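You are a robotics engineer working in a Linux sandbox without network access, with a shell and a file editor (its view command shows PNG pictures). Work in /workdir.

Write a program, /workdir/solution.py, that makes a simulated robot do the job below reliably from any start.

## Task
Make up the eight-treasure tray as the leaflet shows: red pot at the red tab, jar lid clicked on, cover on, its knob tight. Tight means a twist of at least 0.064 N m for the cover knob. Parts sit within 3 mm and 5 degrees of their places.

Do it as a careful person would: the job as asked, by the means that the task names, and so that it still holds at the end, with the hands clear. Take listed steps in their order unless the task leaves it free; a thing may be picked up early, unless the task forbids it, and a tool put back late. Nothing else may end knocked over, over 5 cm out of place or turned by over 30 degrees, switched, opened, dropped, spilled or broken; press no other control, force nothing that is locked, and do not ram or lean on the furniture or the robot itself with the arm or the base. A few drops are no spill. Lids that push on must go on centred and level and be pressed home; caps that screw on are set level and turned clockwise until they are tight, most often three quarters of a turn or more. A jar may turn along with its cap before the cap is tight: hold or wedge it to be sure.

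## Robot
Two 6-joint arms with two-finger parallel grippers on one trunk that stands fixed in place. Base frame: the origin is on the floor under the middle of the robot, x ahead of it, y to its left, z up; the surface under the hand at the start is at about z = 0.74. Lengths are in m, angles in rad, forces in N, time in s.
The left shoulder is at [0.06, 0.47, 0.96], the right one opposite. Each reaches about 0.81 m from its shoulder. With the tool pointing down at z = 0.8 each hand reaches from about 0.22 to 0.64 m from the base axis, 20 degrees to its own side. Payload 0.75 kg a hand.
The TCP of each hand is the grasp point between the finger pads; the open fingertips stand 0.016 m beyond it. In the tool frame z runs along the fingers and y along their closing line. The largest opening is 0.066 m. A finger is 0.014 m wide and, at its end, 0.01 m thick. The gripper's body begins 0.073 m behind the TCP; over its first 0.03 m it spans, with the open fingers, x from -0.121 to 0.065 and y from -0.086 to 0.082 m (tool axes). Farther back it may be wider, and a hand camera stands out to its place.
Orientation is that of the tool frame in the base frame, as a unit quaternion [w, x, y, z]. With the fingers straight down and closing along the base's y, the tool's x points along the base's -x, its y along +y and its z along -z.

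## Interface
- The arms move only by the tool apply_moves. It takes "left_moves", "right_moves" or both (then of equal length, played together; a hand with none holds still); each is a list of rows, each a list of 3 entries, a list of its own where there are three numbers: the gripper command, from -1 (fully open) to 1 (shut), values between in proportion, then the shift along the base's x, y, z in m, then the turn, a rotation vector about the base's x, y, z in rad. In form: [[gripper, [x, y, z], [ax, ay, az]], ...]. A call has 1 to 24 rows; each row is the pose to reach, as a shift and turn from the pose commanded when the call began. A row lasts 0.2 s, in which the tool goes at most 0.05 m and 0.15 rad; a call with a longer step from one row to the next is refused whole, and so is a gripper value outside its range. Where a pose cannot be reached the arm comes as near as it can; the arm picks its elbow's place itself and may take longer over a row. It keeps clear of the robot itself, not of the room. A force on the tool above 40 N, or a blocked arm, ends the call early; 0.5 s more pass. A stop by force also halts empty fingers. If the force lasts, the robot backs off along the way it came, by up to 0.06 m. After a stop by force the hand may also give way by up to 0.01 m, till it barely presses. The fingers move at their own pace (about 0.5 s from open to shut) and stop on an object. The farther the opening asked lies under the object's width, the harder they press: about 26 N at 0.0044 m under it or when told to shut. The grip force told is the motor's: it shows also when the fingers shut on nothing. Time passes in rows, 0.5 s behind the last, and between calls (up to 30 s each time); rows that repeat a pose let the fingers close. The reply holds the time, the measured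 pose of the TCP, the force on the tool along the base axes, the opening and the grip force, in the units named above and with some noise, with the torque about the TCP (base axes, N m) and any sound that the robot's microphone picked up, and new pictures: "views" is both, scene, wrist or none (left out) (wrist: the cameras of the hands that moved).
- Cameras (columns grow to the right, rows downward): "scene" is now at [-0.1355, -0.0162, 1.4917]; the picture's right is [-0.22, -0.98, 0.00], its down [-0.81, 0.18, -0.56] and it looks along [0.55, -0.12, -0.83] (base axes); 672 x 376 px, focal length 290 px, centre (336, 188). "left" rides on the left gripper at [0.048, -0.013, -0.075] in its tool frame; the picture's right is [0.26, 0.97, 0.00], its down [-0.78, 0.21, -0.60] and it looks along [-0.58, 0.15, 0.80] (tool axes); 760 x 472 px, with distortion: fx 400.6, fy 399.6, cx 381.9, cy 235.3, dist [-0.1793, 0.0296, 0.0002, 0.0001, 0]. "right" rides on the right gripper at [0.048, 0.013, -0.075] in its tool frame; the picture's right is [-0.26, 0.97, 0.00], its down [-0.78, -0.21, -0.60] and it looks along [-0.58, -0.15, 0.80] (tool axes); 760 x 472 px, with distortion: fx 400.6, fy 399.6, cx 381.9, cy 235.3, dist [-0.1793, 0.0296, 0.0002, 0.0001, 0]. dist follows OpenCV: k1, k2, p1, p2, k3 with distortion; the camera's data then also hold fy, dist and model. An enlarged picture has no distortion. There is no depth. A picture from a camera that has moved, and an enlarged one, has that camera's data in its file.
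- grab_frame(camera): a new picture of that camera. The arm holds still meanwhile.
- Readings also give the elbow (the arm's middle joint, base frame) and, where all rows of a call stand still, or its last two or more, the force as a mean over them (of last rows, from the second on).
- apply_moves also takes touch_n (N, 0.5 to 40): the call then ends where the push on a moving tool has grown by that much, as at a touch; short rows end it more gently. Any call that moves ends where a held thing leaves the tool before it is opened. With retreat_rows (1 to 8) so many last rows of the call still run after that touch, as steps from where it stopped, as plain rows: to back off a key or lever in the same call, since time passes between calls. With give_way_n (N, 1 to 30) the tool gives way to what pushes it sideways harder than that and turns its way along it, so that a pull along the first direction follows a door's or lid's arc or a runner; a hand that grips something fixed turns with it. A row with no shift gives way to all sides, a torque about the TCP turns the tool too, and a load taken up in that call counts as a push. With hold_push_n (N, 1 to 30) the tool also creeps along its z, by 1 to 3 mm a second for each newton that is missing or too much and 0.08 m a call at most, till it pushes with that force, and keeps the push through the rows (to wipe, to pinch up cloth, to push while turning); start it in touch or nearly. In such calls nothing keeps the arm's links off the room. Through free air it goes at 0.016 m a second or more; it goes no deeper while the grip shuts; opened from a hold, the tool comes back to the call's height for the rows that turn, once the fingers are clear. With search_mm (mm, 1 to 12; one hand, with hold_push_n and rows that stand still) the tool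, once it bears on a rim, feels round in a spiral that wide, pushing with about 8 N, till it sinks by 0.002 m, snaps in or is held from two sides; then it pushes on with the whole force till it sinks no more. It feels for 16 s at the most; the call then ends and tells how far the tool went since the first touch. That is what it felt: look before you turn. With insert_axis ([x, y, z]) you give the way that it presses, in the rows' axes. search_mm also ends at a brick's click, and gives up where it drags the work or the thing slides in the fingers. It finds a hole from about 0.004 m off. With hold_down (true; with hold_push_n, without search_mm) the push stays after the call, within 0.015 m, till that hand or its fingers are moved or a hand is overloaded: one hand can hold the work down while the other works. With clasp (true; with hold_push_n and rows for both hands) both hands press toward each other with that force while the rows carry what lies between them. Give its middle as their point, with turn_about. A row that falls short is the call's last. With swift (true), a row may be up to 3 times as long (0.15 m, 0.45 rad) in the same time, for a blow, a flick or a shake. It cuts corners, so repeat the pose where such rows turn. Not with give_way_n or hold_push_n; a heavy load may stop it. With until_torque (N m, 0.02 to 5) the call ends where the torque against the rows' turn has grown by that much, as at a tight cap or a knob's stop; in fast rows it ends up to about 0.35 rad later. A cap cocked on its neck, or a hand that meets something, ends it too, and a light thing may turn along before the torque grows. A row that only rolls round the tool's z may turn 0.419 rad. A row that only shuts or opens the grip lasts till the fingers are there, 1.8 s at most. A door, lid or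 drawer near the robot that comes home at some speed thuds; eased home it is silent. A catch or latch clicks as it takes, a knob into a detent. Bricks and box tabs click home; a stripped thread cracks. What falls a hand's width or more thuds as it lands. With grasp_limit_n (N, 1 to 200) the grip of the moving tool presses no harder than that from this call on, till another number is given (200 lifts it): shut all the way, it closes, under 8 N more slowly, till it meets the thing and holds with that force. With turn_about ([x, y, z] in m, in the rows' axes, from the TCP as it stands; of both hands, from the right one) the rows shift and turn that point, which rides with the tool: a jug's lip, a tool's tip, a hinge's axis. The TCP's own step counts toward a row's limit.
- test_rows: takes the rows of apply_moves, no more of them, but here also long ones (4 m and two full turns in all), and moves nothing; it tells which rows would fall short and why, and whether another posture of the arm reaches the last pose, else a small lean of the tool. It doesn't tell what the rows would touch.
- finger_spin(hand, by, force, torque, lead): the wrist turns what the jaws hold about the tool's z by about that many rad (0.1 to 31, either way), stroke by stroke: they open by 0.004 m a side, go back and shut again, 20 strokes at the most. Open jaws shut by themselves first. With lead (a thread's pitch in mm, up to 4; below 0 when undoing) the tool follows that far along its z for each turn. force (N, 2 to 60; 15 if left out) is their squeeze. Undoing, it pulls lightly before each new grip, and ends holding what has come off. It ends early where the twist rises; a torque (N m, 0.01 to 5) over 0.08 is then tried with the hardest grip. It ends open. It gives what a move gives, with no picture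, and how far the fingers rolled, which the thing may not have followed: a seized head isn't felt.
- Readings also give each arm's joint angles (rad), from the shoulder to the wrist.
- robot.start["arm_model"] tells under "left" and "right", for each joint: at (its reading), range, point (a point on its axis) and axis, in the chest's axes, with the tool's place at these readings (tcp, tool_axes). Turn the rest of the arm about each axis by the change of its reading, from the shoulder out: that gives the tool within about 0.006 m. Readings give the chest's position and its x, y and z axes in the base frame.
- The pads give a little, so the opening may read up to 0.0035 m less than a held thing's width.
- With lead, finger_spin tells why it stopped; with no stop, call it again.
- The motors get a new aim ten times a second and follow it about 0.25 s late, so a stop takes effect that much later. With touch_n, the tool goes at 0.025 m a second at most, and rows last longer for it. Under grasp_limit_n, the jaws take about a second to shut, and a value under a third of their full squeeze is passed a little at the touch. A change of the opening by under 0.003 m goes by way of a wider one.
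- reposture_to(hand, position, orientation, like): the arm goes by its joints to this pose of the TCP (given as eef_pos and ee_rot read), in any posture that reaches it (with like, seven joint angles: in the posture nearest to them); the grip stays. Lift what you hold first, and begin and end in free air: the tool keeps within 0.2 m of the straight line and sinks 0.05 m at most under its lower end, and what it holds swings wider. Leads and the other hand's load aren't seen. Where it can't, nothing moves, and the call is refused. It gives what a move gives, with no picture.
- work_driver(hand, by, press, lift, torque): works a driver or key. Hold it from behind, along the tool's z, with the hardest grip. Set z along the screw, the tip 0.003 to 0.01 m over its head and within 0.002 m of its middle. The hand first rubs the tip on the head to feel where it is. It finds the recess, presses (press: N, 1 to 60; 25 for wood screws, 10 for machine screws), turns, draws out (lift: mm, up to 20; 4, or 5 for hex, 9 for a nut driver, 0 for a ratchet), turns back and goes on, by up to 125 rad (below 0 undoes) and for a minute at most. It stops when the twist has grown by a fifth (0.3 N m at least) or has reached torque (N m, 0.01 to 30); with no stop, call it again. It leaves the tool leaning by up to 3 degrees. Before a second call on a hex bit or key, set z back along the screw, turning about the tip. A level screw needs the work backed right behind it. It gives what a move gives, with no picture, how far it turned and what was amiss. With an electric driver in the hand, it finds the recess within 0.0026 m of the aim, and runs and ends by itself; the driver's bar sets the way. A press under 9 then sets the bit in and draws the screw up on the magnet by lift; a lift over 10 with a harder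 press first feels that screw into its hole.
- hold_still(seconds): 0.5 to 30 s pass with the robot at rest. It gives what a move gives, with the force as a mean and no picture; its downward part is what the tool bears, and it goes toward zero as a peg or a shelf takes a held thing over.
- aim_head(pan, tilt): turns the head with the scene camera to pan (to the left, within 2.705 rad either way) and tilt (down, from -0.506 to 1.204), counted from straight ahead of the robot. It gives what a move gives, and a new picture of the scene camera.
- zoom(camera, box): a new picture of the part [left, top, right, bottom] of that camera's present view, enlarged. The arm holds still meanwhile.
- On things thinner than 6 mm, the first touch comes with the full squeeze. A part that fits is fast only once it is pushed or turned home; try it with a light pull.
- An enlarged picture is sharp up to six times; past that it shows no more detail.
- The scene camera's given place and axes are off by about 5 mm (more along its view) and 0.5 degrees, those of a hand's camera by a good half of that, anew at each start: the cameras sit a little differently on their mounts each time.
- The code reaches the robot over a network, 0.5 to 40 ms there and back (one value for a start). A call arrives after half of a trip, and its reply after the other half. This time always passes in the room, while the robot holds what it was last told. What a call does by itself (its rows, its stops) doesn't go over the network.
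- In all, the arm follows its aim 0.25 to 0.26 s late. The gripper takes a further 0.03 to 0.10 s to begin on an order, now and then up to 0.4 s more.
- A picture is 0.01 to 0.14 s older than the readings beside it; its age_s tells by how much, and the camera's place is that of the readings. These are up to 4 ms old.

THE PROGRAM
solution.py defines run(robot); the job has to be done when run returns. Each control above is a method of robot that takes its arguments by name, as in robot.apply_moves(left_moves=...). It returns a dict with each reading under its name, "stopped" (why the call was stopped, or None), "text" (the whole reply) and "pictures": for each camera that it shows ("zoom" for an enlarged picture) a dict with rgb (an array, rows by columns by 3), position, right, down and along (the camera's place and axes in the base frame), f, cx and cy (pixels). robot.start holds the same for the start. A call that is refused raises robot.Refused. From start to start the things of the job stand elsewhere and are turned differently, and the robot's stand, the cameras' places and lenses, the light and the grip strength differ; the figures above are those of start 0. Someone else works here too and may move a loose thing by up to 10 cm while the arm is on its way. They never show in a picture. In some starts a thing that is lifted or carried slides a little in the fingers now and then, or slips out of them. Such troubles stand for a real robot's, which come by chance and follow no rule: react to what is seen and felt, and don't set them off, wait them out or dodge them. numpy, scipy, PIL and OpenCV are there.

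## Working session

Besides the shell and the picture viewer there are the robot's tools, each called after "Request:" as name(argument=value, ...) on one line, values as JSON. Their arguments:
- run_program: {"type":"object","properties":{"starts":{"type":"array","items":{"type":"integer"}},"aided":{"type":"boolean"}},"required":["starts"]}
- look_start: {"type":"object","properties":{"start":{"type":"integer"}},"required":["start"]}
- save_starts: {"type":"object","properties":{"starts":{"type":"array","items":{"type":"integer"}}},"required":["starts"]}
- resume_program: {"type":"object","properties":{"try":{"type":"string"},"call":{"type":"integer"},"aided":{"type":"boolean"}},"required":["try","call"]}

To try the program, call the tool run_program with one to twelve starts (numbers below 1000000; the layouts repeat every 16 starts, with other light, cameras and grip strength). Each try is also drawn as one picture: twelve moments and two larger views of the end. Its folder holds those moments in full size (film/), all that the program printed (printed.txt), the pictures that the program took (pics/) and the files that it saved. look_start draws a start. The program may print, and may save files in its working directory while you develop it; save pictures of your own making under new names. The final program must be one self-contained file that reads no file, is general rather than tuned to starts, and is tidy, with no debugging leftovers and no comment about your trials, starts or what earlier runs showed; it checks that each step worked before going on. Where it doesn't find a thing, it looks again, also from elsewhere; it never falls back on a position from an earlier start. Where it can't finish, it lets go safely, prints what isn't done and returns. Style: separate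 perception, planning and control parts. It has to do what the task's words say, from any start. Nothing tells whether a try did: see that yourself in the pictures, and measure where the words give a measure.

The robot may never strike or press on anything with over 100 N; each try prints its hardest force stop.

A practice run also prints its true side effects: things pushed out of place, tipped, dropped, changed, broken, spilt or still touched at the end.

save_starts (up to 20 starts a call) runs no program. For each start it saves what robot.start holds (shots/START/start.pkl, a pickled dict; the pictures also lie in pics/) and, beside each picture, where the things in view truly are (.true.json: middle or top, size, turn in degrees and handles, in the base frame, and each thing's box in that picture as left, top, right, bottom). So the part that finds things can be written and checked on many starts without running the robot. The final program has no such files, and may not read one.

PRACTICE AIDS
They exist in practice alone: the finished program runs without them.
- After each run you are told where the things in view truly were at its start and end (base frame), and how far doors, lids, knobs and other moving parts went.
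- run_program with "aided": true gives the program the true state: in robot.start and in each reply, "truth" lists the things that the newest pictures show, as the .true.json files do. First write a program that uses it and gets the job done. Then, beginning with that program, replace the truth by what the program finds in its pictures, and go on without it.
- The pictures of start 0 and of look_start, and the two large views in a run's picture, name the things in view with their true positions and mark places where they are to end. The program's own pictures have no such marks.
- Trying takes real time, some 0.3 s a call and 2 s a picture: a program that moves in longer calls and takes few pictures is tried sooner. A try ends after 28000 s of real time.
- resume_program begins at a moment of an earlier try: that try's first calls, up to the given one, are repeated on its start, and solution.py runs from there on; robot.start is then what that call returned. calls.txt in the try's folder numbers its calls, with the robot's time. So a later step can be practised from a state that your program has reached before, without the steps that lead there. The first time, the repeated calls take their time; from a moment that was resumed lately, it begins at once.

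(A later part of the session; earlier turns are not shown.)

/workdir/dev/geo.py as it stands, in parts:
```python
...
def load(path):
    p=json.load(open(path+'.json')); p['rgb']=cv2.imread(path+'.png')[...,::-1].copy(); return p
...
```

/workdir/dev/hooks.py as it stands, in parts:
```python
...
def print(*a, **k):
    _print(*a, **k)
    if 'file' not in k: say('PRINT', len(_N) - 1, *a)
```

```bash
cd /workdir && cat src/50_skills.py; cat dev/hooks.py
```

```text
# ======================================================================================================
# Control: skills
# ======================================================================================================

class Hands:
    """Moves the arms about, grips things and sets them down, always by what the hand's camera shows."""

    LIGHT_GRIP, FIRM_GRIP = 10, 19  # N
    TIGHT_TWIST = 0.11  # N m; well over what is asked, as the reading is coarse
    SHORT_TURN = 6 * DEG

    def __init__(self, kit, arms, eyes, planner):
        self.kit, self.arms, self.eyes, self.planner = kit, arms, eyes, planner
        self.working = None

    def travel(self, arm, pose):
        if self.working is not arm:
            self.park()
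            self.working = arm
        for run_of_joints in self.planner.path(arm, pose):
            arm.follow(run_of_joints, 0.12 if arm.load else 0.22)

    def park(self):
        if self.working:
            self.travel(self.working, self.working.calibration.true_pose(self.working.rest))
            self.working = None

    def learn_mount(self, arm):
        """Turns the resting hand about until its camera has seen the fingertips well."""
        pictures = []
        for roll in (0.6, -0.6, 1.2, -1.2, 0.0):
            pictures.append(self.eyes.picture_from(arm))
            mount, share = self.eyes.find_mount(arm, pictures)
            if share > 0.88:
                break
            arm.swing_to(arm.rest + [0, 0, 0, 0, -0.3, roll])
        if share > 0.6:
            arm.mount = mount

    def look_over(self, arm, x, y):
        """Looks down on the table with a hand's camera, by which the arm also learns where it is."""
        self.travel(arm, pose_of([x, y, TABLE_Z + 0.2], DOWN))
        self.eyes.look(arm)

    def sight(self, arm, thing, glance=False):
        """Looks at a thing that may have moved a little, and makes sure that nothing round it has been put elsewhere."""
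        amiss = self.eyes.look(arm, thing, with_head=thing.askew or thing.placed and not glance)
        if glance or amiss:
            self.check_round(arm, thing.pose)
        if thing.placed:
            thing.placed = thing not in amiss and self.kit.sits(thing)
            if not thing.placed:
                raise Trouble(f"the {thing.name} does not sit in its place")
            self.kit.seat(thing)
        if thing in amiss:
            raise Trouble(f"the {thing.name} is not where it should be")
        if thing.askew and self.kit.sits(thing):
            self.kit.seat(thing)
            raise Changed(f"the {thing.name} has settled into its place")

    def check_round(self, arm, pose):
        for thing in self.eyes.glance(pose[:3, 3], arm.load):
            raise Changed(f"the {thing.name} has been moved")

    def reach(self, leg):
        """Brings the open fingers round a thing's handle."""
        arm, thing = leg.arm, leg.thing
        arm.wanted_gap = leg.gap
        self.travel(arm, self.planner.viewpoint(arm, thing.pose @ leg.grip))
        self.sight(arm, thing, glance=True)
        arm.go(leg.hover(thing.pose @ leg.grip, 0.004), 0.06)
        self.sight(arm, thing)
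        arm.settle(leg.hover(thing.pose @ leg.grip), 0.0012)
        arm.go(thing.pose @ leg.grip, 0.03)
        self.close_in(leg)

    def close_in(self, leg):
        leg.arm.settle(leg.thing.pose @ leg.grip, 0.0012, 2)
        if leg.arm.miss(leg.thing.pose @ leg.grip) > 0.0035:
            raise Trouble(f"the fingers did not get round the {leg.thing.name}")

    def grip(self, leg, squeeze=200):
        arm, thing = leg.arm, leg.thing
        arm.set_gap(0.0, grasp_limit_n=squeeze)
        if not max(0.001, leg.width - 0.004) < arm.gap < leg.width + 0.003:
            raise Trouble(f"the fingers shut to {arm.gap * 1000:.1f} mm on the {thing.name}")

    def take(self, leg):
        arm, thing = leg.arm, leg.thing
        self.reach(leg)
        self.grip(leg)
        gripped = inverse(arm.tool) @ thing.pose @ leg.grip
        squared_up = np.r_[0, -carry(gripped, PAD)[1], 0, np.cross(gripped[:3, 1], [0, 1, 0])]
        arm.load, arm.hold = thing, twisted(gripped, squared_up, carry(gripped, PAD)) @ inverse(leg.grip)
        self.eyes.look(arm)

    def let_go(self, leg):
        """Opens the fingers, draws them back and looks where the thing has come to rest."""
        arm, thing = leg.arm, leg.thing
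        held, goal, arm.load = arm.tool @ arm.hold, self.goal_of(leg), None
        arm.set_gap(leg.gap)
        self.kit.put(thing, turned(pose_of([*held[:2, 3], goal[2, 3]], goal[:3, :3]), yaw_of(held @ inverse(goal))))
        thing.placed = leg.spot is None
        self.draw_back(leg)

    def draw_back(self, leg):
        arm, tool = leg.arm, leg.arm.tool
        arm.go(leg.hover(tool, 0.002), 0.04)
        arm.go(self.planner.viewpoint(arm, tool), 0.08)
        self.sight(arm, leg.thing)

    def goal_of(self, leg):
        return turned(self.kit.place_of(leg.thing), leg.turn) if leg.spot is None else leg.spot

    def over(self, leg, height, offset=(0, 0, 0)):
        """The tool's pose that holds the load at a height over its goal, with an offset along the load's axes."""
        return raised(self.goal_of(leg), height) @ pose_of(offset) @ inverse(leg.arm.hold)

    def height_of(self, leg):
        return leg.arm.tool[2, 3] - self.over(leg, 0)[2, 3]

    def carry_over(self, leg, height):
        """Lifts the load and carries it to a height over its goal."""
        leg.arm.go(raised(leg.arm.tool, 0.015), 0.04)
        self.travel(leg.arm, self.over(leg, height))
        self.sight_load(leg)

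    def sight_load(self, leg):
        """Looks how the load sits in the fingers, and makes sure that its goal is as it was."""
        arm, tray = leg.arm, self.kit.tray
        if not arm.holding:
            raise Trouble(f"the {leg.thing.name} has slipped out of the fingers")
        if leg.spot is not None:
            self.eyes.look(arm)
            self.check_round(arm, leg.spot)
        elif amiss := set(self.eyes.look(arm, tray, with_head=True)) & {leg.thing, tray}:
            self.check_round(arm, tray.pose)
            raise Trouble(f"the {amiss.pop().name} is not where it should be")

    def move_to_spot(self, leg):
        self.take(leg)
        self.put_down(leg)

    def put_down(self, leg):
        self.carry_over(leg, 0.06)
        if self.lower_till_it_bears(leg) > 0.025:
            self.planner.give_up(leg.spot)
            raise Trouble(f"something is in the way of the {leg.thing.name}")
        self.let_go(leg)

    def lower_till_it_bears(self, leg):
        """Lowers the load in short steps, and gives the height over its goal at which it stops."""
        for height in np.arange(-0.002, self.height_of(leg) - 0.004, 0.006)[::-1]:
            before = self.height_of(leg)
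            leg.arm.go(self.over(leg, height), 0.03, free=False)
            if self.height_of(leg) > max(before - 0.002, height + 0.004):
                break
        return self.height_of(leg)

    def move_into_tray(self, leg):
        self.take(leg)
        self.carry_over(leg, leg.thing.depth + 0.022)
        self.lower_in(leg)
        self.let_go(leg)
        self.planner.troubles.clear()

    def lower_in(self, leg):
        """Lowers the load into its place. Where it does not go down it is lifted again."""
        for _ in range(3):
            leg.arm.go(self.over(leg, leg.thing.depth + 0.008))
            self.sight_load(leg)
            if self.feel_onto_stud(leg) if leg.thing is self.kit.knob else self.slide_in(leg):
                return
        raise Trouble(f"the {leg.thing.name} does not go down into its place")

    def feel_onto_stud(self, leg):
        """Sets the knob down on the stud's end, in one place after another, until it sinks over it."""
        arm, highest = leg.arm, 0.0
        for offset in np.vstack([np.zeros((2, 3)), ring(0.0012, 0, 5), ring(0.0023, 0, 8)]):
            arm.settle(self.over(leg, 0.007, offset), 0.0007)
            arm.go(self.over(leg, -0.0015, offset), 0.015, free=False)
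            highest = max(highest, self.height_of(leg))
            if self.height_of(leg) < np.clip(highest - 0.002, 0.001, 0.002):
                return True
            arm.go(self.over(leg, 0.008, offset), free=False)
        return False

    def slide_in(self, leg):
        """Lowers the load all the way, if it goes; a pot keeps inward until it is past the tray's lip."""
        depth, inward = leg.thing.depth, np.array([0.002, 0, 0]) * (leg.thing in self.kit.pots)
        leg.arm.settle(self.over(leg, depth + 0.005, inward), 0.0008)
        return self.ease_down(leg, max(0, depth - 0.008), 0.75 * inward) and self.ease_down(leg, -0.002, 0.2 * inward)

    def ease_down(self, leg, height, offset):
        """Lowers the load to a height, and works it round a little if it catches on an edge. Tells whether it got there."""
        arm, goal = leg.arm, self.over(leg, height, offset)
        arm.go(goal, 0.02, free=False)
        if self.height_of(leg) > height + 0.005:
            circle = [self.over(leg, self.height_of(leg) - 0.004, offset + aside) for aside in ring(0.002, 0, 8)]
            arm.follow(arm.calibration.joints_for(np.array(circle + [goal])), 0.008, free=False)
        return self.height_of(leg) < height + 0.006

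    def drag_tray(self, leg):
        self.take(leg)
        for _ in range(3):
            leg.arm.go(leg.spot @ inverse(leg.arm.hold), 0.02, free=False)
        self.let_go(leg)

    def press_lid(self, leg):
        """Presses the middle of the lid with the shut fingertips, harder and harder, until it is heard to snap."""
        arm, lid, sounds = leg.arm, leg.thing, self.eyes.link.sounds
        arm.wanted_gap = 0.012
        self.travel(arm, raised(lid.pose @ leg.grip, 0.012))
        self.sight(arm, lid)
        arm.settle(raised(lid.pose @ leg.grip, 0.005), 0.0012)
        arm.go(raised(lid.pose @ leg.grip, -0.002), 0.02, free=False)
        touch = arm.tool
        for force in range(6, 31, 4):
            if "snap" not in sounds:
                arm.go(touch, force=-force * UP, free=False)
        arm.go(raised(touch, 0.02), 0.04, free=False)
        if "snap" not in sounds:
            raise Trouble("the jar lid does not click")

    def turn(self, leg, angle, speed, force=0.0):
        """Turns the hand clockwise about the upright through the thing that it is to grip, following the thread."""
        arm, start = leg.arm, leg.arm.tool
        middle, sink = carry(start, inverse(leg.grip)[:3, 3]), THREAD_PITCH / (2 * np.pi) * UP
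        arc = [twisted(start, np.r_[-sink * turn, -UP * turn], middle) for turn in np.linspace(0, angle, 31)]
        arm.follow(arm.calibration.joints_for(np.array(arc)), speed, -force * UP, free=False)

    def turn_back(self, leg):
        """Opens the fingers and brings them round the knob to the beginning of a stroke."""
        arm, knob = leg.arm, leg.thing
        arm.set_gap(leg.gap)
        angle = (yaw_of(knob.pose @ leg.grip @ inverse(arm.tool)) + 0.5) % (2 * np.pi) - 0.5
        arc = [turned(knob.pose, -turn) @ leg.grip for turn in np.linspace(angle, 0, 31)]
        arm.follow(arm.calibration.joints_for(np.array(arc)), 0.2)
        self.sight(arm, knob)
        self.close_in(leg)

    def run_down(self, leg, swing):
        """Runs the knob down its stud, with a grip so light that the fingers slip once it is seated."""
        turns_left = 2 * THREAD_LENGTH / THREAD_PITCH
        while turns_left > 0:
            self.grip(leg, self.LIGHT_GRIP)
            self.turn(leg, swing, 0.12, force=1.5)
            self.turn_back(leg)
            if self.kit.knob_travel() > THREAD_LENGTH - 1.5 * THREAD_PITCH:
                turns_left = min(turns_left, 1.5)
            turns_left -= swing / (2 * np.pi)
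        if self.kit.knob_travel() < THREAD_LENGTH - 2 * THREAD_PITCH:
            raise Trouble("the cover knob does not run down its stud")

    def twists(self, leg, swing):
        """Turns the hand in short steps, and gives the twist in the wrist after each."""
        for _ in range(round(swing / self.SHORT_TURN)):
            self.turn(leg, self.SHORT_TURN, 0.05, force=1.5 * (leg.arm.wanted_gap == 0))
            yield leg.arm.twist()

    def tighten(self, leg, swing):
        """Turns the knob with a firm grip until the wrist feels it tight, in two grips running. The grip stays light
        enough to slip before the tray turns along."""
        friction, felt = np.mean(list(self.twists(leg, 3 * self.SHORT_TURN))), 0
        for squeeze in np.linspace(self.FIRM_GRIP, 1.5 * self.FIRM_GRIP, 12):
            self.turn_back(leg)
            if felt == 2:
                return
            self.grip(leg, squeeze)
            felt = felt + 1 if any(twist - friction > self.TIGHT_TWIST for twist in self.twists(leg, min(swing, 60 * DEG))) else 0
        raise Trouble("the cover knob does not get tight")

    def screw_on(self, leg, swing):
        self.reach(leg)
        if self.kit.knob_travel() < THREAD_LENGTH - THREAD_PITCH:
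            self.run_down(leg, swing)
        self.tighten(leg, swing)
        self.draw_back(leg)

    def get_clear(self):
        """After a trouble: puts down what the working hand still holds, lets go and parks the arm."""
        arm = self.working
        if arm is None:
            return
        self.planner.troubles.append(arm.tool)
        if arm.load and not arm.holding:
            arm.load.pose = None
        if not arm.holding or arm.load is self.kit.tray:
            arm.load = None
            arm.set_gap(min(WIDEST_GAP, arm.gap + 0.016))
        arm.go(raised(arm.tool, max(0.0, TABLE_Z + 0.13 - arm.tool[2, 3])), 0.06, free=False)
        arm.swing_to(arm.chain.within_reach(arm.joints))
        if arm.load:
            self.put_down(self.planner.refuge(arm))
        self.park()

    def unload(self):
        """The last resort: lowers what the working hand holds right where it is, and lets go when it bears."""
        arm = self.working
        if arm and arm.load:
            held = arm.tool @ arm.hold
            leg = Leg(arm.load, arm, inverse(arm.hold), arm.gap, shifted(held, (TABLE_Z - held[2, 3]) * UP))
            with contextlib.suppress(Trouble):
                self.lower_till_it_bears(leg)
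            arm.load, leg.thing.pose = None, None
            arm.set_gap(leg.gap)


# ---- development only ----
import pickle, time
np.set_printoptions(precision=1, suppress=True, linewidth=220)
_N = [0]
_LOG = open('dev.txt', 'w')
def say(*a):
    print(*a, file=_LOG, flush=True)
def mm(v): return np.round(np.asarray(v) * 1e3, 1)
def show(T): return '%s %s' % (mm(T[:3, 3] - TABLE_Z * UP), np.round(vector_of(T[:3, :3]) / DEG, 1))
def draw(view, fit, scale=1):
    im = np.clip(view.image * 190, 0, 255).astype(np.uint8)[..., ::-1].copy()
    im[view.blind > 0] = im[view.blind > 0] * 0.7 + [60, 0, 0]
    for s in fit.sightings:
        if s.view is not view: continue
        px, _ = s.in_picture(); m, w = s.misses(2.0); ok = (abs(m) < 1.3) & (w > 0.15)
        for u, o in zip(px, ok):
            cv2.circle(im, tuple(np.round(u * 16).astype(int)), 14, (0, 255, 0) if o else (255, 0, 255), -1, cv2.LINE_AA, 4)
    return im
_NAMES = {'tray': 'lacquer tray', 'cover': 'tray cover'}
def true_of(link, thing):
    for t in link.readings.get('truth') or []:
        if t['name'] == _NAMES.get(thing.name, thing.name.replace(' pot', ' snack pot')): return t
_look = Eyes.look
_PICS = []
def look(self, arm, *doubtful, with_head=False):
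    before = arm.tool; t0 = time.process_time()
    state = dict(poses=[t.pose for t in self.kit.things], placed=[t.placed for t in self.kit.things], side=arm.side, shoulder=arm.chain.shoulder, joints=arm.joints, gap=arm.gap,
                 cal=(arm.calibration.state.copy(), arm.calibration.covariance.copy(), arm.calibration.last_joints), mount=arm.mount, hold=arm.hold,
                 load=arm.load and arm.load.name, doubtful=[t.name for t in doubtful])
    head = (self.head.pose, self.head.doubt, {k: (v if k != 'rgb' else v.shape) for k, v in self.head_picture.items()}); _PICS.clear()
    amiss = _look(self, arm, *doubtful, with_head=with_head); _N[0] += 1
    enc = lambda p: {k: (v if k != 'rgb' else cv2.imencode('.png', v)[1]) for k, v in p.items()}
    if with_head: state.update(head=head, zoom=enc(_PICS[-1][0]['zoom']))
    state.update(picture=enc(_PICS[-1 - with_head][0][arm.side]), white=self.hand_view.white, truth=_PICS[-1][1],
                 after=[t.pose for t in self.kit.things], camera=self.hand_view.camera.pose)
    pickle.dump(state, open('look%03d.pkl' % _N[0], 'wb'))
    cv2.imwrite('look%03d.jpg' % _N[0], np.vstack([np.pad(draw(v, self.fit), ((0, 0), (0, 760 - v.size[0]), (0, 0))) for v in self.fit.views]))
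    d = twist_between(before, arm.tool)
    say('  look%03d t=%.0f %s corr' % (_N[0], self.link.readings['time_s'], arm.side), mm(d[:3]), np.round(d[3:] / DEG, 1), 'sd', mm(np.sqrt(np.diag(self.hand_view.camera.covariance))[:3]),
        ' '.join('%s:%d/%d' % (t.name.replace('seed ', '').replace('jar ', '').replace('cover ', '')[:3], self.fit.support(t)[0], self.fit.expected(t)) for t in self.kit.found() if self.fit.expected(t) > 10),
        'AMISS %s' % [t.name for t in amiss] if amiss else '', '%.1fs' % (time.process_time() - t0))
    return amiss
Eyes.look = look
def tsay(link, *things):
    for th in things:
        t = true_of(link, th)
        say('     ', th.name, 'est', show(th.pose) if th.pose is not None else None, 'true', t and (t['centre'], t['yaw'], t['tilt'], t['foot_top_z']))
_call = Link.call
def call(self, control, **a):
    r = _call(self, control, **a); _N.append(0)
    if control == 'grab_frame' and (g := np.mean(r['pictures'][a['camera']]['rgb'].min(axis=2) >= 250)) > 0.05: say('    glare %.2f' % g)
    if control in ('zoom', 'grab_frame'): _PICS.append((r['pictures'], r.get('truth')))
    extra = [l for l in r['text'].split('\n') if not l.startswith(('time_s', 'left_', 'right_', 'chest', 'head pan', 'left joints', 'right joints', 'taken')) and l.strip()]
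    if (extra and control != 'zoom') or r.get('stopped'): say('  call', len(_N) - 1, control, r.get('stopped'), extra)
    return r
Link.call = call
def traced(cls, name):
    f = getattr(cls, name)
    def g(self, *a, **k):
        leg = a[0] if a and isinstance(a[0], Leg) else None
        say('[%d] %s' % (len(_N) - 1, name), '%s %s lean %.0f %s' % (leg.thing.name, leg.arm.side, np.arcsin(leg.grip[2, 0]) / -DEG, '' if leg.spot is None else show(leg.spot)) if leg and name in ('reach',) else '')
        r = f(self, *a, **k)
        if leg and name in ('take', 'let_go', 'lower_in'):
            say('   ', name, 'done gap %.1f' % (leg.arm.gap * 1e3), 'F', leg.arm.reading('contact_force'), 'h %.1f' % (self.height_of(leg) * 1e3) if name == 'lower_in' else 'rel ' + show(raised(inverse(self.goal_of(leg)) @ leg.thing.pose, TABLE_Z)) if name == 'let_go' else ''); tsay(self.eyes.link, leg.thing)
        return r
    setattr(cls, name, g)
for _n in ('reach', 'take', 'let_go', 'lower_in', 'press_lid', 'run_down', 'tighten', 'get_clear'): traced(Hands, _n)
_settle = Arm.settle
def settle(self, pose, *a, **k):
    n = len(_N); m = self.miss(pose); _settle(self, pose, *a, **k); say('    settle %.1f -> %s in %d' % (m * 1e3, mm(twist_between(self.tool, pose)), len(_N) - n))
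Arm.settle = settle
_JOB = []
_ji = Job.__init__
def ji(self, robot): _ji(self, robot); _JOB.append(self)
Job.__init__ = ji
def save_state(H):
    st = dict(things=[(t.pose, t.placed) for t in H.kit.things], foreign=H.eyes.foreign, bench=np.packbits(H.planner.bench), head=(H.eyes.head.pose, H.eyes.head.doubt, {k: (v if k != 'rgb' else v.shape) for k, v in H.eyes.head_picture.items()}),
              arms=[{k: v for k, v in vars(a).items() if k not in ('link', 'load', 'chain', 'calibration')} | dict(cal={k: v for k, v in vars(a.calibration).items() if k != 'chain'}, load=a.load and a.load.name) for a in H.arms],
              readings={k: v for k, v in H.eyes.link.readings.items() if k not in ('pictures', 'truth')}, working=H.working and H.working.side, sounds=H.eyes.link.sounds, shifted=_JOB[-1].tray_shifted, settled=_JOB[-1].tray_settled)
    pickle.dump(st, open('state%d.pkl' % (len(_N) - 1), 'wb'))
def load_state(robot, blob):
    import base64, zlib
    st = pickle.loads(zlib.decompress(base64.b64decode(blob)))
    link = Link(robot); link.readings = st['readings'] | link.readings; kit = Kit(); eyes = Eyes(link, kit); eyes.foreign = st['foreign']
    eyes.head = Body(st['head'][0], doubt=st['head'][1]); eyes.head_picture = st['head'][2] | dict(rgb=np.full(st['head'][2]['rgb'], 128, np.uint8))
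    for t, (p, pl) in zip(kit.things, st['things']): t.pose, t.placed = p, pl
    arms = []
    for d in st['arms']:
        a = Arm.__new__(Arm); vars(a).update(d); a.link = link; a.chain = Chain(a.side, link.readings); a.calibration = Calibration(a.chain); vars(a.calibration).update(d['cal'])
        a.load = next((t for t in kit.things if t.name == d['load']), None); arms.append(a)
    pl = Planner(kit, arms, eyes); pl.bench = np.unpackbits(st['bench'])[:pl.bench.size].reshape(pl.bench.shape)
    H = Hands(kit, arms, eyes, pl); H.working = next((a for a in arms if a.side == st['working']), None); link.sounds = st.get('sounds', [])
    _N.extend([0] * RESUME_AT)
    job = Job.__new__(Job); job.link, job.kit, job.eyes, job.arms, job.planner, job.hands = link, kit, eyes, arms, pl, H
    job.ready = True; job.knob_tight = False; job.tray_shifted = st.get('shifted', np.zeros(3)); job.tray_settled = st.get('settled', kit.tray.pose[:3, 3])
    _JOB.append(job)
    return job
_reach = Hands.reach
def reach(self, leg): save_state(self); _reach(self, leg)
Hands.reach = reach
_MOVES = []
_follow = Arm.follow
def follow(self, path, speed, force=np.zeros(3), free=True):
    rec = dict(side=self.side, q0=self.joints, aim0=self.chain.solve(self.aim), path=np.array(path), speed=speed, force=force, free=free, bias=self.bias.copy(), load=self.load and self.load.name, call=len(_N), shoulder=self.chain.shoulder)
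    _follow(self, path, speed, force, free)
    rec.update(q1=self.joints, aim1=self.chain.solve(self.aim), F=self.reading('contact_force'), T=self.reading('torque')); _MOVES.append(rec)
    if np.any(force): say('     push', -force[2], self.reading('contact_force'), mm(self.tool[:3, 3]))
    if not free and self.load and self.load.name == 'cover knob' and speed == 0.015: say('     hop h %.1f' % (_JOB[-1].hands.height_of(Leg(self.load, self, None, 0.01)) * 1e3), mm((self.tool @ self.hold - _JOB[-1].kit.place_of(self.load))[:3, 3]), self.reading('contact_force'))
    if len(_MOVES) % 10 == 0: pickle.dump(_MOVES, open('moves.pkl', 'wb'))
Arm.follow = follow
_glance = Eyes.glance
def glance(self, middle, load=None):
    t0 = time.process_time(); moved = _glance(self, middle, load); say('  glance', [t.name for t in moved], '%.1fs' % (time.process_time() - t0)); tsay(self.link, *moved); return moved
Eyes.glance = glance
_twist = Arm.twist
def twist(self):
    t = _twist(self); say('    twist %.3f gap %.1f grasp %.1f' % (t, self.gap * 1e3, self.reading('grasp_force'))); return t
Arm.twist = twist
_tb = Hands.turn_back
def tb(self, leg):
    _tb(self, leg); k, c, t = (true_of(self.eyes.link, x) for x in (self.kit.knob, self.kit.cover, self.kit.tray))
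    say('    stroke: travel %.1f' % (self.kit.knob_travel() * 1e3), k and (k['centre'], k['yaw'], k['foot_top_z'][0]), c and (c['yaw'], c['tilt']), t and (t['centre'], t['yaw']))
Hands.turn_back = tb
_st = Planner.strokes
def strokes(self, knob):
    leg, swing = _st(self, knob); say('strokes', leg.arm.side, 'swing %.0f' % (swing / DEG)); return leg, swing
Planner.strokes = strokes
_sv = Eyes.survey
def survey(self):
    before = [t.pose for t in self.kit.things]; t0 = time.process_time(); _sv(self); say('[%d] survey %.1fs' % (len(_N) - 1, time.process_time() - t0))
    if any(b is not None for b in before): tsay(self.link, *[t for t, b in zip(self.kit.things, before) if b is None or t.pose is None or length((b - t.pose)[:3, 3]) > 0.005])
Eyes.survey = survey
_print = print
def print(*a, **k):
    _print(*a, **k)
    if 'file' not in k: say('PRINT', len(_N) - 1, *a)
```

```bash
cd /workdir && ls runs/023_start51 | head -20; grep -n -E "PRINT|AMISS|reach tray|tray est|survey|glance \[.+\]" runs/023_start51/dev.txt | cut -c1-260 | head -40; cat runs/023_start51/printed.txt | tail -30 | cut -c1-400
```

```text
calls.txt
dev.txt
film.png
look001.jpg
look001.pkl
look002.jpg
look002.pkl
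look003.jpg
look003.pkl
look004.jpg
look004.pkl
look005.jpg
look005.pkl
look006.jpg
look006.pkl
look007.jpg
look007.pkl
look008.jpg
look008.pkl
look009.jpg
1:[18] survey 12.8s
5:[23] reach tray right lean -0 [493.6 -35.    0. ] [  -0.     0.  -179.8]
13:      tray est [508.2 -20.5   0.4] [  -0.3   -0.4 -179.8] true ([0.501, -0.029, 0.755], -90.0, 0, [0.74, 0.771])
17:      tray est [492.5 -34.6   0. ] [  -0.    -0.  -179.9] true ([0.486, -0.043, 0.755], -90.0, 0, [0.74, 0.771])
20:  look007 t=77 right corr [-6.  -7.1  0.1] [-0.1 -0.1  0. ] sd [0.7 0.5 0.3] tra:258/315 red:190/190 tea:220/223 ora:13/14 pur:89/101 blu:149/161 pin:212/213 gre:38/58 cov:145/154 lid:29/29 kno:42/44 AMISS ['seed jar'] 1.8s
22:PRINT 45 Could not put the seed jar in its place: the seed jar is not where it should be.
24:[53] survey 3.2s
83:  look025 t=193 right corr [-0.6  0.1  0.2] [-0.1  0.1  0. ] sd [0.4 0.4 0.2] tra:491/536 red:251/263 tea:198/198 pur:19/19 yel:217/217 blu:147/152 pin:14/14 gre:0/24 cov:598/626 AMISS ['orange pot'] 1.8s
125:  look037 t=283 right corr [-1.7 -2.5 -1.1] [-0.1  0.3 -0.1] sd [0.5 0.6 0.3] tra:170/196 red:66/76 tea:118/118 ora:136/147 blu:29/50 pin:159/159 AMISS ['cover knob'] 1.1s
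499:PRINT 906 The tray is made up and its knob is tight.
Could not put the seed jar in its place: the seed jar is not where it should be.
The tray is made up and its knob is tight.
```

```bash
cd /workdir && cat dev/f1.py dev/f3.py dev/p1.py dev/st.py dev/res.py dev/xr.py dev/xd.py; nproc; free -g; df -h /workdir | tail -1
```

```text
exec(open('/workdir/dev/st.py').read())
ims=[]
for a in sys.argv[1:]:
    d,n=a.split(':'); j=state(d,n); H=j.eyes.foreign
    im=cv2.applyColorMap(np.clip(H/0.16*255,0,255).astype(np.uint8),cv2.COLORMAP_JET); im[H==0]=255
    im=cv2.resize(im,None,fx=3,fy=3,interpolation=cv2.INTER_NEAREST)
    px=lambda p:np.round((np.asarray(p)[...,:2]-WORK_AREA[0])/0.004*3)[...,::-1].astype(np.int32)
    for t in j.kit.found(): cv2.polylines(im,[px(footprint(t)[:,0])],True,(0,0,0),1)
    if d.endswith('55'):
        l=j.planner.route(j.kit.knob,j.kit.place_of(j.kit.knob)); T=j.kit.knob.pose@l.grip; V=j.planner.viewpoint(l.arm,T)
        _print(desc(l),show(T),show(V),'cam',mm(carry(V,l.arm.mount[:3,3])-TABLE_Z*UP)); s=j.planner.site_without(j.kit.knob); _print(s.depths(np.array([T,V]),hand_points(0.043)))
        for p in carry(V,hand_points(0.043)): cv2.circle(im,tuple(px(p)),1,(255,0,255),-1)
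    ims.append(im[::-1,::-1])
cv2.imwrite('tmp/a.png',np.vstack(ims))
exec(open('/workdir/dev/st.py').read())
from scipy.spatial import cKDTree
j=state('023_start55',466); arm=j.arms[1]; knob=j.kit.knob; pl=j.planner
off=knob.pose[:3,3]-[0.666,-0.411,0.74]; _print(off)
ys,zs=np.meshgrid(np.arange(-0.389,-0.65,-0.002),np.arange(0.006,0.141,0.002))
top=np.interp(-ys,[0.389,0.409,0.459],[0.112,0.128,0.14]); m=zs<=top
S=np.vstack([np.c_[np.full(m.sum(),x),ys[m],zs[m]+0.74] for x in (0.601,0.607)])+off
def clear(T,gap=0.043):
    P=carry(inverse(T),S); d=[]
    for b in HAND_BLOCKS:
        b=np.array(b); d.append(np.linalg.norm(np.maximum(0,np.maximum(b[:,0]-P,P-b[:,1])),axis=1).min())
    f=carry(T,hand_points(gap)[:64]); d.append(tree.query(f)[0].min())
    return d
tree=cKDTree(S); rows=[]
for up in (0,0.006):
 for az in range(0,360,5):
  for lean in range(-20,76,5):
    R=rot_z(az*DEG)@rot_y(-lean*DEG)@DOWN; T=pose_of(knob.pose[:3,3]+knob.handle.place+(up+0.004*np.cos(lean*DEG)+0.005*abs(np.sin(lean*DEG)))*UP-R@PAD,R)
    q=arm.calibration.joints_for(T); lw=min(arm.chain.leeway(q),arm.chain.leeway(arm.calibration.joints_for(raised(T,0.04))))
    if lw<-0.12: continue
    low=carry(T,hand_points(0.043))[:,2].min()-0.74
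    if low<0.004: continue
    d=clear(T); rows.append((min(d),up,az,lean,lw,np.round(np.array(d)*1e3),q.round(2)))
for r in sorted(rows,key=lambda r:-r[0])[:40]: _print('%.1f up %.3f az %d lean %d leeway %.2f'%(r[0]*1e3,*r[1:5]),*r[5:])
exec(open('/workdir/dev/geo2.py').read())
import time,types
NAMES={'tray':'lacquer tray','cover':'tray cover'}
def setup(s):
    st=pickle.load(open(f'shots/{s}/start.pkl','rb')); link=types.SimpleNamespace(readings=st)
    arms=[Arm(link,h) for h in ('left','right')]; kit=Kit()
    poses,H,_=pickle.load(open(f'tmp/survey{s}.pkl','rb'))
    T={t['name']:t for t in json.load(open(f'shots/{s}/pics/000_scene.true.json'))['things']}
    E=np.median([P[:2,3]-T[n]['centre'][:2] for t,P in zip(kit.things,poses) if (n:=t.name.replace(' pot',' snack pot')) in T],axis=0)
    for t,P in zip(kit.things,poses): t.pose=shifted(P,[-E[0],-E[1],0])
    H=cv2.warpAffine(H,np.array([[1,0,-E[1]/.004],[0,1,-E[0]/.004]]),H.shape[::-1],flags=cv2.INTER_NEAREST)
    pl=Planner(kit,arms,types.SimpleNamespace(foreign=H)); pl.mark_bench()
    return kit,arms,pl
def desc(l,goal):
    return '%s%s%.0f/%.0f'%(l.arm.side[0].upper(),'' if l.spot is None else '>%.2f,%.2f:'%tuple(l.spot[:2,3]),np.arcsin(l.grip[2,0])/-DEG,l.width*1e3)
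if __name__=='__main__':
  for s in map(int,sys.argv[1:]):
    kit,arms,pl=setup(s); t0=time.time(); out=[]
    shift,way=pl.tray_shift(np.zeros(3))
    print(s,'shift',shift[:2]*1e3,[t.name for t in way],'%.1fs'%(time.time()-t0))
    for t in way:
        try:
            l=pl.route(t,shifted(kit.place_of(t),shift),pl.swept(shift)); t.pose=l.spot; out.append('aside '+desc(l,None))
        except Trouble: out.append('aside FAIL')
    kit.tray.pose=shifted(kit.tray.pose,shift)
    for t in [kit.jar,kit.lid,*kit.pots,kit.cover,kit.knob]:
        txt=t.name.split()[0 if 'pot' in t.name else -1][:3]+':'
        for k in range(4):
            try: l=pl.route(t,kit.place_of(t))
            except Trouble: txt+='FAIL'; t.pose=kit.place_of(t); break
            txt+=desc(l,None)
            t.pose=l.spot if l.spot is not None else turned(kit.place_of(t),l.turn)
            if l.spot is None: break
        t.placed=True; out.append(txt)
    print('   ',' '.join(out),'%.0fs'%(time.time()-t0),flush=True)
"""load a saved state offline"""
exec(open('/workdir/dev/geo2.py').read())
import types,os,base64,zlib,re,time
_cwd=os.getcwd(); os.chdir('/workdir/tmp'); exec(open('/workdir/dev/hooks.py').read()); os.chdir(_cwd)
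np.set_printoptions(precision=2,suppress=True,linewidth=200)
RESUME_AT=0
def state(d,n):
    s=int(re.search(r'start(\d+)',d).group(1))%16
    start=pickle.load(open(f'/workdir/shots/{s}/start.pkl','rb')); raw=open(f'/workdir/runs/{d}/state{n}.pkl','rb').read()
    start.update(pickle.loads(raw)['readings'])
    return load_state(types.SimpleNamespace(start=start),base64.b64encode(zlib.compress(raw)))
def desc(l): return '%s%s lean %.0f w %.0f'%(l.arm.side[0].upper(),'' if l.spot is None else ' >%s'%show(l.spot),np.arcsin(l.grip[2,0])/-DEG,l.width*1e3)
import sys,base64,zlib
d,n=sys.argv[1:3]
open('/workdir/tmp/blob.py','w').write('\nRESUME_AT=%s\nBLOB=%r\n'%(n,base64.b64encode(zlib.compress(open(f'/workdir/runs/{d}/state{n}.pkl','rb').read()))))

def run(robot):
    job = load_state(robot, BLOB); job.work(); print('left', [s.words for s in job.steps_left()])

# ---- drop campaign (development only) ----
_RNG = [None]; _DROPPED = set(); _ARMED = [None]
SPARED = {'seed jar', 'tray'}
_travel = Hands.travel
def travel(self, arm, pose):
    if _RNG[0] is None: _RNG[0] = np.random.default_rng(int(abs(self.kit.tray.pose[0, 3]) * 1e7) if self.kit.tray.pose is not None else 1) if arm.load else None
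    if arm.load and arm.load.name not in _DROPPED | SPARED and length((pose - arm.tool)[:2, 3]) > 0.08: _ARMED[0] = arm
    try: _travel(self, arm, pose)
    finally: _ARMED[0] = None
Hands.travel = travel
_call2 = Link.call
def call(self, control, **a):
    arm = _ARMED[0]
    if arm and control == 'apply_moves':
        key = arm.side + '_moves'; rows = a[key]
        if length(rows[-1][1][:2]) > 0.05 and len(rows) > 5:
            k = int(_RNG[0].integers(1, len(rows) - 1)); _DROPPED.add(arm.load.name); _ARMED[0] = None
            g = float(np.clip(1 - 2 * (arm.gap + 0.012) / WIDEST_GAP, -1, 1))
            a[key] = rows[:k] + [[g, *r[1:]] for r in rows[k:k + 3]]; a[key] += [[g, *a[key][-1][1:]]] * (len(a[key]) < 24)
            _call2(self, control, **a)
            r = _call2(self, control, views='none', **{key: [[1.0, [0, 0, 0], [0, 0, 0]]] * 2})
            say('DROP', arm.load.name, 'row', k, 'of', len(rows), 'at', show(arm.tool @ arm.hold), self.sounds[-2:])
            return dict(r, stopped='dropped on purpose')
    return _call2(self, control, **a)
Link.call = call
_sv2 = Eyes.survey
def survey(self):
    shots = []; cu = self.close_up
    before = dict(poses=[t.pose for t in self.kit.things], placed=[t.placed for t in self.kit.things], head=(self.head.pose, self.head.doubt, {k: (v if k != 'rgb' else v.shape) for k, v in self.head_picture.items()}))
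    _PICS.clear(); _sv2(self)
    enc = lambda p: {k: (v if k != 'rgb' else cv2.imencode('.png', v)[1]) for k, v in p.items()}
    truth = {t['name']: t for p in _PICS for t in p[1] or []}
    pickle.dump(dict(before, zooms=[enc(p[0]['zoom']) for p in _PICS], truth=list(truth.values()), after=[t.pose for t in self.kit.things]), open('survey%d.pkl' % (len(_N) - 1), 'wb'))
Eyes.survey = survey
2
               total        used        free      shared  buff/cache   available
Mem:               3           0           3           0           0           3
Swap:              0           0           0
/dev/vda        252G  3.7G   78G   5% /
```

```bash
cd /workdir && python3 - <<'E'
import pickle,glob
last=None
for f in sorted(glob.glob('runs/023_start51/look*.pkl')):
    s=pickle.load(open(f,'rb'))
    t=[t for t in s['truth'] or [] if t['name']=='lacquer tray']
    if t:
        c=(tuple(t[0]['centre']),t[0]['yaw'])
        if c!=last: print(f[-11:],c)
        last=c
E
sed -n 1,26p runs/023_start51/dev.txt | cut -c1-250; python3 - <<'E'
import json
T=json.load(open('/workdir/shots/3/pics/000_scene.true.json'))['things']
for t in T: print(t['name'],t['centre'],t['yaw'])
E
```

```text
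look001.pkl ((0.505, -0.025, 0.755), -90.0)
look005.pkl ((0.501, -0.029, 0.755), -90.0)
look006.pkl ((0.486, -0.043, 0.755), -90.0)
look031.pkl ((0.486, -0.042, 0.755), -90.0)
look070.pkl ((0.488, -0.041, 0.755), -90.0)
look097.pkl ((0.488, -0.042, 0.755), -90.0)
look098.pkl ((0.488, -0.044, 0.755), -90.0)
look099.pkl ((0.489, -0.045, 0.755), -90.0)
look100.pkl ((0.488, -0.047, 0.755), -90.0)
look101.pkl ((0.488, -0.049, 0.755), -90.0)
look102.pkl ((0.486, -0.051, 0.755), -90.0)
look103.pkl ((0.485, -0.052, 0.755), -90.0)
look104.pkl ((0.485, -0.054, 0.755), -90.0)
look105.pkl ((0.485, -0.055, 0.755), -90.0)
look106.pkl ((0.485, -0.056, 0.755), -90.0)
look107.pkl ((0.486, -0.057, 0.755), -90.0)
look108.pkl ((0.486, -0.058, 0.755), -90.0)
look109.pkl ((0.485, -0.06, 0.755), -91.0)
look110.pkl ((0.486, -0.061, 0.755), -91.0)
look111.pkl ((0.486, -0.062, 0.755), -91.0)
look112.pkl ((0.486, -0.063, 0.755), -91.0)
look113.pkl ((0.484, -0.064, 0.755), -91.0)
look114.pkl ((0.484, -0.066, 0.755), -91.0)
look115.pkl ((0.485, -0.066, 0.755), -91.0)
look116.pkl ((0.485, -0.067, 0.755), -91.0)
look117.pkl ((0.486, -0.068, 0.755), -91.0)
look118.pkl ((0.486, -0.069, 0.755), -91.0)
look120.pkl ((0.486, -0.071, 0.755), -91.0)
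look121.pkl ((0.485, -0.073, 0.755), -92.0)
look122.pkl ((0.486, -0.075, 0.755), -92.0)
look123.pkl ((0.488, -0.075, 0.755), -93.0)
look124.pkl ((0.491, -0.075, 0.755), -93.0)
[18] survey 12.8s
  look001 t=33 left corr [-2.1  5.2 -0.9] [ 0.6 -1.4 -0.9] sd [0.5 0.5 0.3] tra:211/278 ora:169/181 pur:32/33 blu:22/22 gre:112/153 cov:534/596  1.4s
  look002 t=43 right corr [-5.  17.6  4.7] [ 0.8 -2.2  0.7] sd [0.6 0.6 0.4] tra:182/266 red:30/33 tea:218/219 yel:239/243 pin:83/94 jar:122/154 lid:31/31 kno:19/21  1.3s
[23] take 
[23] reach tray right lean -0 [493.6 -35.    0. ] [  -0.     0.  -179.8]
  look003 t=52 right corr [ 4.2 -1.4 -1.1] [-0.  -0.4 -0. ] sd [0.7 0.6 0.2] tra:114/133 red:120/120 tea:47/48 yel:89/101 pin:130/144 kno:49/50  0.5s
  glance [] 0.7s
  look004 t=55 right corr [-0.3 -0.1  0.5] [ 0.1  0.  -0.1] sd [0.6 0.5 0.2] tra:74/92 red:88/93 tea:42/45 yel:67/94 pin:54/57 kno:24/24  0.5s
    settle 2.5 -> [-0.2  0.5 -0.   6.6 -4.9  0.1] in 1
    settle 2.1 -> [ 1.   0.6  0.1  5.3 -4.  -1.1] in 2
  look005 t=61 right corr [0.3 0.1 0.8] [ 0.1  0.  -0. ] sd [0.8 0.8 0.5] tra:52/66 red:57/57 pin:20/24  0.5s
    take done gap 8.8 F [3.7, 4.7, 0.2] 
      tray est [508.2 -20.5   0.4] [  -0.3   -0.4 -179.8] true ([0.501, -0.029, 0.755], -90.0, 0, [0.74, 0.771])
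[37] let_go 
  look006 t=70 right corr [-0.1 -0.  -1. ] [-0.1  0.   0.1] sd [0.6 0.5 0.2] tra:123/142 red:125/125 tea:109/112 pin:117/126 kno:87/88  0.5s
    let_go done gap 24.6 F [-0.3, -0.3, -1.4] rel [ 1.1 -0.4  0. ] [ 0.  -0.  -0.1]
      tray est [492.5 -34.6   0. ] [  -0.    -0.  -179.9] true ([0.486, -0.043, 0.755], -90.0, 0, [0.74, 0.771])
[41] take 
[41] reach seed jar right lean 10 
  look007 t=77 right corr [-6.  -7.1  0.1] [-0.1 -0.1  0. ] sd [0.7 0.5 0.3] tra:258/315 red:190/190 tea:220/223 ora:13/14 pur:89/101 blu:149/161 pin:212/213 gre:38/58 cov:145/154 lid:29/29 kno:42/44 AMISS ['seed jar'] 1.8s
  glance [] 0.3s
PRINT 45 Could not put the seed jar in its place: the seed jar is not where it should be.
[45] get_clear 
[53] survey 3.2s
[53] take 
[53] reach seed jar right lean 15 
lacquer tray [0.505, -0.025, 0.755] -90.0
red snack pot [0.326, -0.137, 0.765] -93.0
teal snack pot [0.445, -0.207, 0.765] -11.0
orange snack pot [0.312, 0.378, 0.765] -60.0
purple snack pot [0.321, 0.097, 0.765] -94.0
yellow snack pot [0.575, -0.21, 0.765] -152.0
blue snack pot [0.32, -0.021, 0.765] -94.0
pink snack pot [0.34, -0.241, 0.765] -86.0
green snack pot [0.321, 0.256, 0.765] -80.0
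seed jar [0.35, -0.389, 0.763] -96.0
tray cover [0.511, 0.259, 0.767] -86.0
jar lid [0.427, -0.317, 0.746] 2.0
cover knob [0.534, -0.352, 0.753] 148.0
side board [0.47, -0.57, 0.795] -90.0
side board [0.512, -0.57, 0.795] -90.0
sign board [0.554, -0.57, 0.813] -90.0
```

```bash
cd /workdir && for r in runs/02[13]_*; do echo $r $(grep strokes $r/dev.txt) ; grep "stroke:" $r/dev.txt | sed -n '1p;$p' | cut -c1-200; grep -c "stroke:" $r/dev.txt; done; grep -n -A40 "run_down" runs/023_start51/dev.txt | cut -c1-220 | head -70
```

```text
runs/021_start17
0
runs/021_start20 strokes left swing 75
    stroke: travel 0.2 ([0.575, 0.088, 0.826], -76.0, 0.813) (-90.0, 0) ([0.567, 0.088, 0.755], -89.0)
    stroke: travel 5.8 ([0.575, 0.085, 0.82], -2.0, 0.807) (-90.0, 0) ([0.567, 0.085, 0.755], -90.0)
34
runs/021_start27 strokes right swing 150
    stroke: travel 0.9 ([0.512, -0.126, 0.826], 107.0, 0.813) (-45.0, 0) ([0.504, -0.126, 0.755], -90.0)
    stroke: travel 6.4 ([0.512, -0.125, 0.82], -103.0, 0.807) (-47.0, 0) ([0.504, -0.125, 0.755], -91.0)
18
runs/021_start31 strokes right swing 90
    stroke: travel 0.8 ([0.565, -0.124, 0.826], -139.0, 0.813) (-90.0, 0) ([0.556, -0.124, 0.755], -90.0)
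    stroke: travel 6.5 ([0.559, -0.129, 0.82], -50.0, 0.807) (-92.0, 0) ([0.551, -0.129, 0.755], -91.0)
28
runs/023_start48 strokes right swing 90
    stroke: travel 1.0 ([0.499, -0.062, 0.826], 82.0, 0.813) (0.0, 0) ([0.491, -0.061, 0.755], -90.0)
    stroke: travel 6.8 ([0.496, -0.066, 0.82], 171.0, 0.807) (-2.0, 0) ([0.487, -0.066, 0.755], -91.0)
28
runs/023_start50 strokes right swing 90
    stroke: travel 1.0 ([0.513, -0.024, 0.826], -47.0, 0.813) (-45.0, 0) ([0.506, -0.024, 0.755], -90.0)
    stroke: travel 6.9 ([0.507, -0.036, 0.82], 38.0, 0.807) (-48.0, 0) ([0.499, -0.035, 0.755], -92.0)
29
runs/023_start51 strokes right swing 90
    stroke: travel 0.9 ([0.496, -0.043, 0.826], 105.0, 0.813) (0.0, 0) ([0.488, -0.042, 0.755], -90.0)
    stroke: travel 6.8 ([0.5, -0.076, 0.82], -170.0, 0.807) (-4.0, 0) ([0.491, -0.075, 0.755], -93.0)
28
runs/023_start53 strokes right swing 90
    stroke: travel 1.1 ([0.499, -0.047, 0.826], -65.0, 0.813) (-45.0, 0) ([0.49, -0.047, 0.755], -90.0)
    stroke: travel 6.7 ([0.491, -0.054, 0.82], 23.0, 0.807) (-47.0, 0) ([0.482, -0.054, 0.755], -91.0)
28
runs/023_start55
0
runs/023_start57 strokes left swing 75
    stroke: travel -0.5 ([0.535, 0.057, 0.826], 179.0, 0.813) (-90.0, 0) ([0.527, 0.056, 0.755], -90.0)
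    stroke: travel 5.6 ([0.534, 0.057, 0.82], -107.0, 0.807) (-92.0, 0) ([0.525, 0.057, 0.755], -91.0)
34
323:[505] run_down 
324-     push 1.5 [-2.7, -3.6, 1.0] [489.9 -33.5 841. ]
325-  look097 t=726 right corr [ 0.   0.7 -0.3] [0.1 0.  0.1] sd [0.7 0.7 0.1] tra:166/181 red:234/239 tea:113/150 ora:136/141 pur:81/85 yel:227/231 blu:218/228 pin:187/216 gre:217/230 cov:603/682 kno:68/97  1.9s
326-    settle 2.7 -> [ 0.  -0.5 -0.   1.6  0.8 -2. ] in 1
327-    stroke: travel 0.9 ([0.496, -0.043, 0.826], 105.0, 0.813) (0.0, 0) ([0.488, -0.042, 0.755], -90.0)
328-     push 1.5 [-2.1, -2.4, -0.2] [489.8 -35.  840.5]
329-  look098 t=742 right corr [ 0.2  0.7 -0. ] [ 0.  0. -0.] sd [0.7 0.7 0.1] tra:169/181 red:235/239 tea:112/145 ora:135/140 pur:84/89 yel:228/232 blu:216/228 pin:176/208 gre:213/226 cov:607/683 kno:69/102  3.9s
330-    settle 1.0 -> [-0.7 -0.6 -0.3  3.6 -3.1 -7.4] in 0
331-    stroke: travel 1.2 ([0.496, -0.045, 0.826], 15.0, 0.813) (0.0, 0) ([0.488, -0.044, 0.755], -90.0)
332-     push 1.5 [-2.3, -4.2, 1.4] [493.1 -35.9 841.3]
333-  look099 t=759 right corr [-0.4  0.6  0.2] [-0.  -0.1  0.1] sd [0.7 0.6 0.1] tra:168/181 red:230/233 tea:112/146 ora:131/136 pur:78/83 yel:230/235 blu:212/222 pin:182/208 gre:214/225 cov:589/678 kno:76/103  2.4s
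334-    settle 0.8 -> [ 0.8 -0.  -0.1  0.8 -0.1  1.4] in 0
335-    stroke: travel 1.5 ([0.497, -0.046, 0.825], -76.0, 0.812) (0.0, 0) ([0.489, -0.045, 0.755], -90.0)
336-     push 1.5 [-2.0, -2.5, 1.8] [491.1 -37.2 840.8]
337-  look100 t=774 right corr [ 0.2  0.5 -0.1] [-0.  0.  0.] sd [0.6 0.6 0.1] tra:167/181 red:236/238 tea:111/145 ora:136/141 pur:82/86 yel:228/231 blu:217/227 pin:177/203 gre:211/225 cov:602/681 kno:67/97  3.6s
338-    settle 2.5 -> [-0.5  0.4 -0.4 -0.6  5.7  1.4] in 2
339-    stroke: travel 1.5 ([0.496, -0.048, 0.825], -165.0, 0.812) (0.0, 0) ([0.488, -0.047, 0.755], -90.0)
340-     push 1.5 [-0.4, -2.4, 0.5] [489.3 -38.5 840.3]
341-  look101 t=791 right corr [ 0.2  0.6 -0.1] [-0. -0. -0.] sd [0.7 0.6 0.1] tra:167/181 red:231/233 tea:109/144 ora:133/138 pur:83/87 yel:230/235 blu:214/224 pin:181/204 gre:212/224 cov:599/682 kno:66/101  3.3s
342-    settle 1.5 -> [-0.9 -0.2 -0.1  1.7  3.2 -2.7] in 2
343-    stroke: travel 1.7 ([0.496, -0.049, 0.825], 104.0, 0.812) (0.0, 0) ([0.488, -0.049, 0.755], -90.0)
344-     push 1.5 [-1.1, -1.7, 1.1] [489.9 -40.4 840. ]
345-  look102 t=809 right corr [0.5 0.9 0. ] [ 0.  0. -0.] sd [0.6 0.6 0.1] tra:168/182 red:225/231 tea:109/144 ora:135/138 pur:82/88 yel:230/232 blu:217/227 pin:181/205 gre:217/228 cov:597/682 kno:67/98  3.6s
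346-    settle 2.2 -> [ 0.2  0.8 -0.5 -2.3  5.9  1.5] in 1
347-    stroke: travel 1.9 ([0.494, -0.052, 0.825], 13.0, 0.812) (0.0, 0) ([0.486, -0.051, 0.755], -90.0)
348-     push 1.5 [-1.6, -1.7, 1.0] [486.5 -41.6 840.1]
349-  look103 t=826 right corr [0.2 0.6 0.1] [-0. -0.  0.] sd [0.7 0.6 0.1] tra:166/182 red:225/232 tea:109/143 ora:124/129 pur:79/84 yel:229/235 blu:210/220 pin:189/212 gre:214/228 cov:595/676 kno:68/100  4.1s
350-    settle 1.6 -> [-0.3 -0.5 -0.7 -1.4  5.1 -1.6] in 1
351-    stroke: travel 2.6 ([0.494, -0.053, 0.824], -77.0, 0.811) (0.0, 0) ([0.485, -0.052, 0.755], -90.0)
352-     push 1.5 [-2.5, -4.4, 3.1] [490.7 -42.6 838.8]
353-  look104 t=844 right corr [0.2 0.6 0. ] [ 0. -0.  0.] sd [0.6 0.6 0.1] tra:166/181 red:224/229 tea:109/139 ora:131/135 pur:79/84 yel:229/232 blu:216/226 pin:184/209 gre:216/229 cov:596/678 kno:67/97  3.4s
354-    settle 2.6 -> [ 0.1 -0.8  1.2 -0.1  0.1 -3.1] in 1
355-    stroke: travel 2.7 ([0.493, -0.054, 0.824], -167.0, 0.811) (0.0, 0) ([0.485, -0.054, 0.755], -90.0)
356-     push 1.5 [-1.9, -2.9, 0.5] [489.9 -43.6 838.2]
357-  look105 t=861 right corr [-0.2  0.5 -0.1] [-0.  0.  0.] sd [0.6 0.6 0.1] tra:165/181 red:225/231 tea:109/138 ora:126/130 pur:80/86 yel:230/233 blu:213/222 pin:186/209 gre:213/226 cov:590/675 kno:69/101  3.5s
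358-    settle 0.7 -> [ 0.4 -0.5 -0.2  0.6 -3.2 -3.2] in 0
359-    stroke: travel 3.0 ([0.493, -0.056, 0.824], 102.0, 0.811) (0.0, 0) ([0.485, -0.055, 0.755], -90.0)
360-     push 1.5 [-2.7, -4.7, 0.7] [490.1 -45.2 838.9]
361-  look106 t=878 right corr [0.2 0.5 0. ] [ 0. -0.  0.] sd [0.6 0.6 0.1] tra:166/181 red:226/232 tea:110/135 ora:127/131 pur:80/87 yel:232/233 blu:212/223 pin:181/202 gre:212/224 cov:595/674 kno:72/101  3.3s
362-    settle 1.2 -> [-1.  -0.6 -0.2 -1.4  0.4 -7.3] in 0
363-    stroke: travel 3.1 ([0.493, -0.057, 0.824], 12.0, 0.811) (0.0, 0) ([0.485, -0.056, 0.755], -90.0)
```

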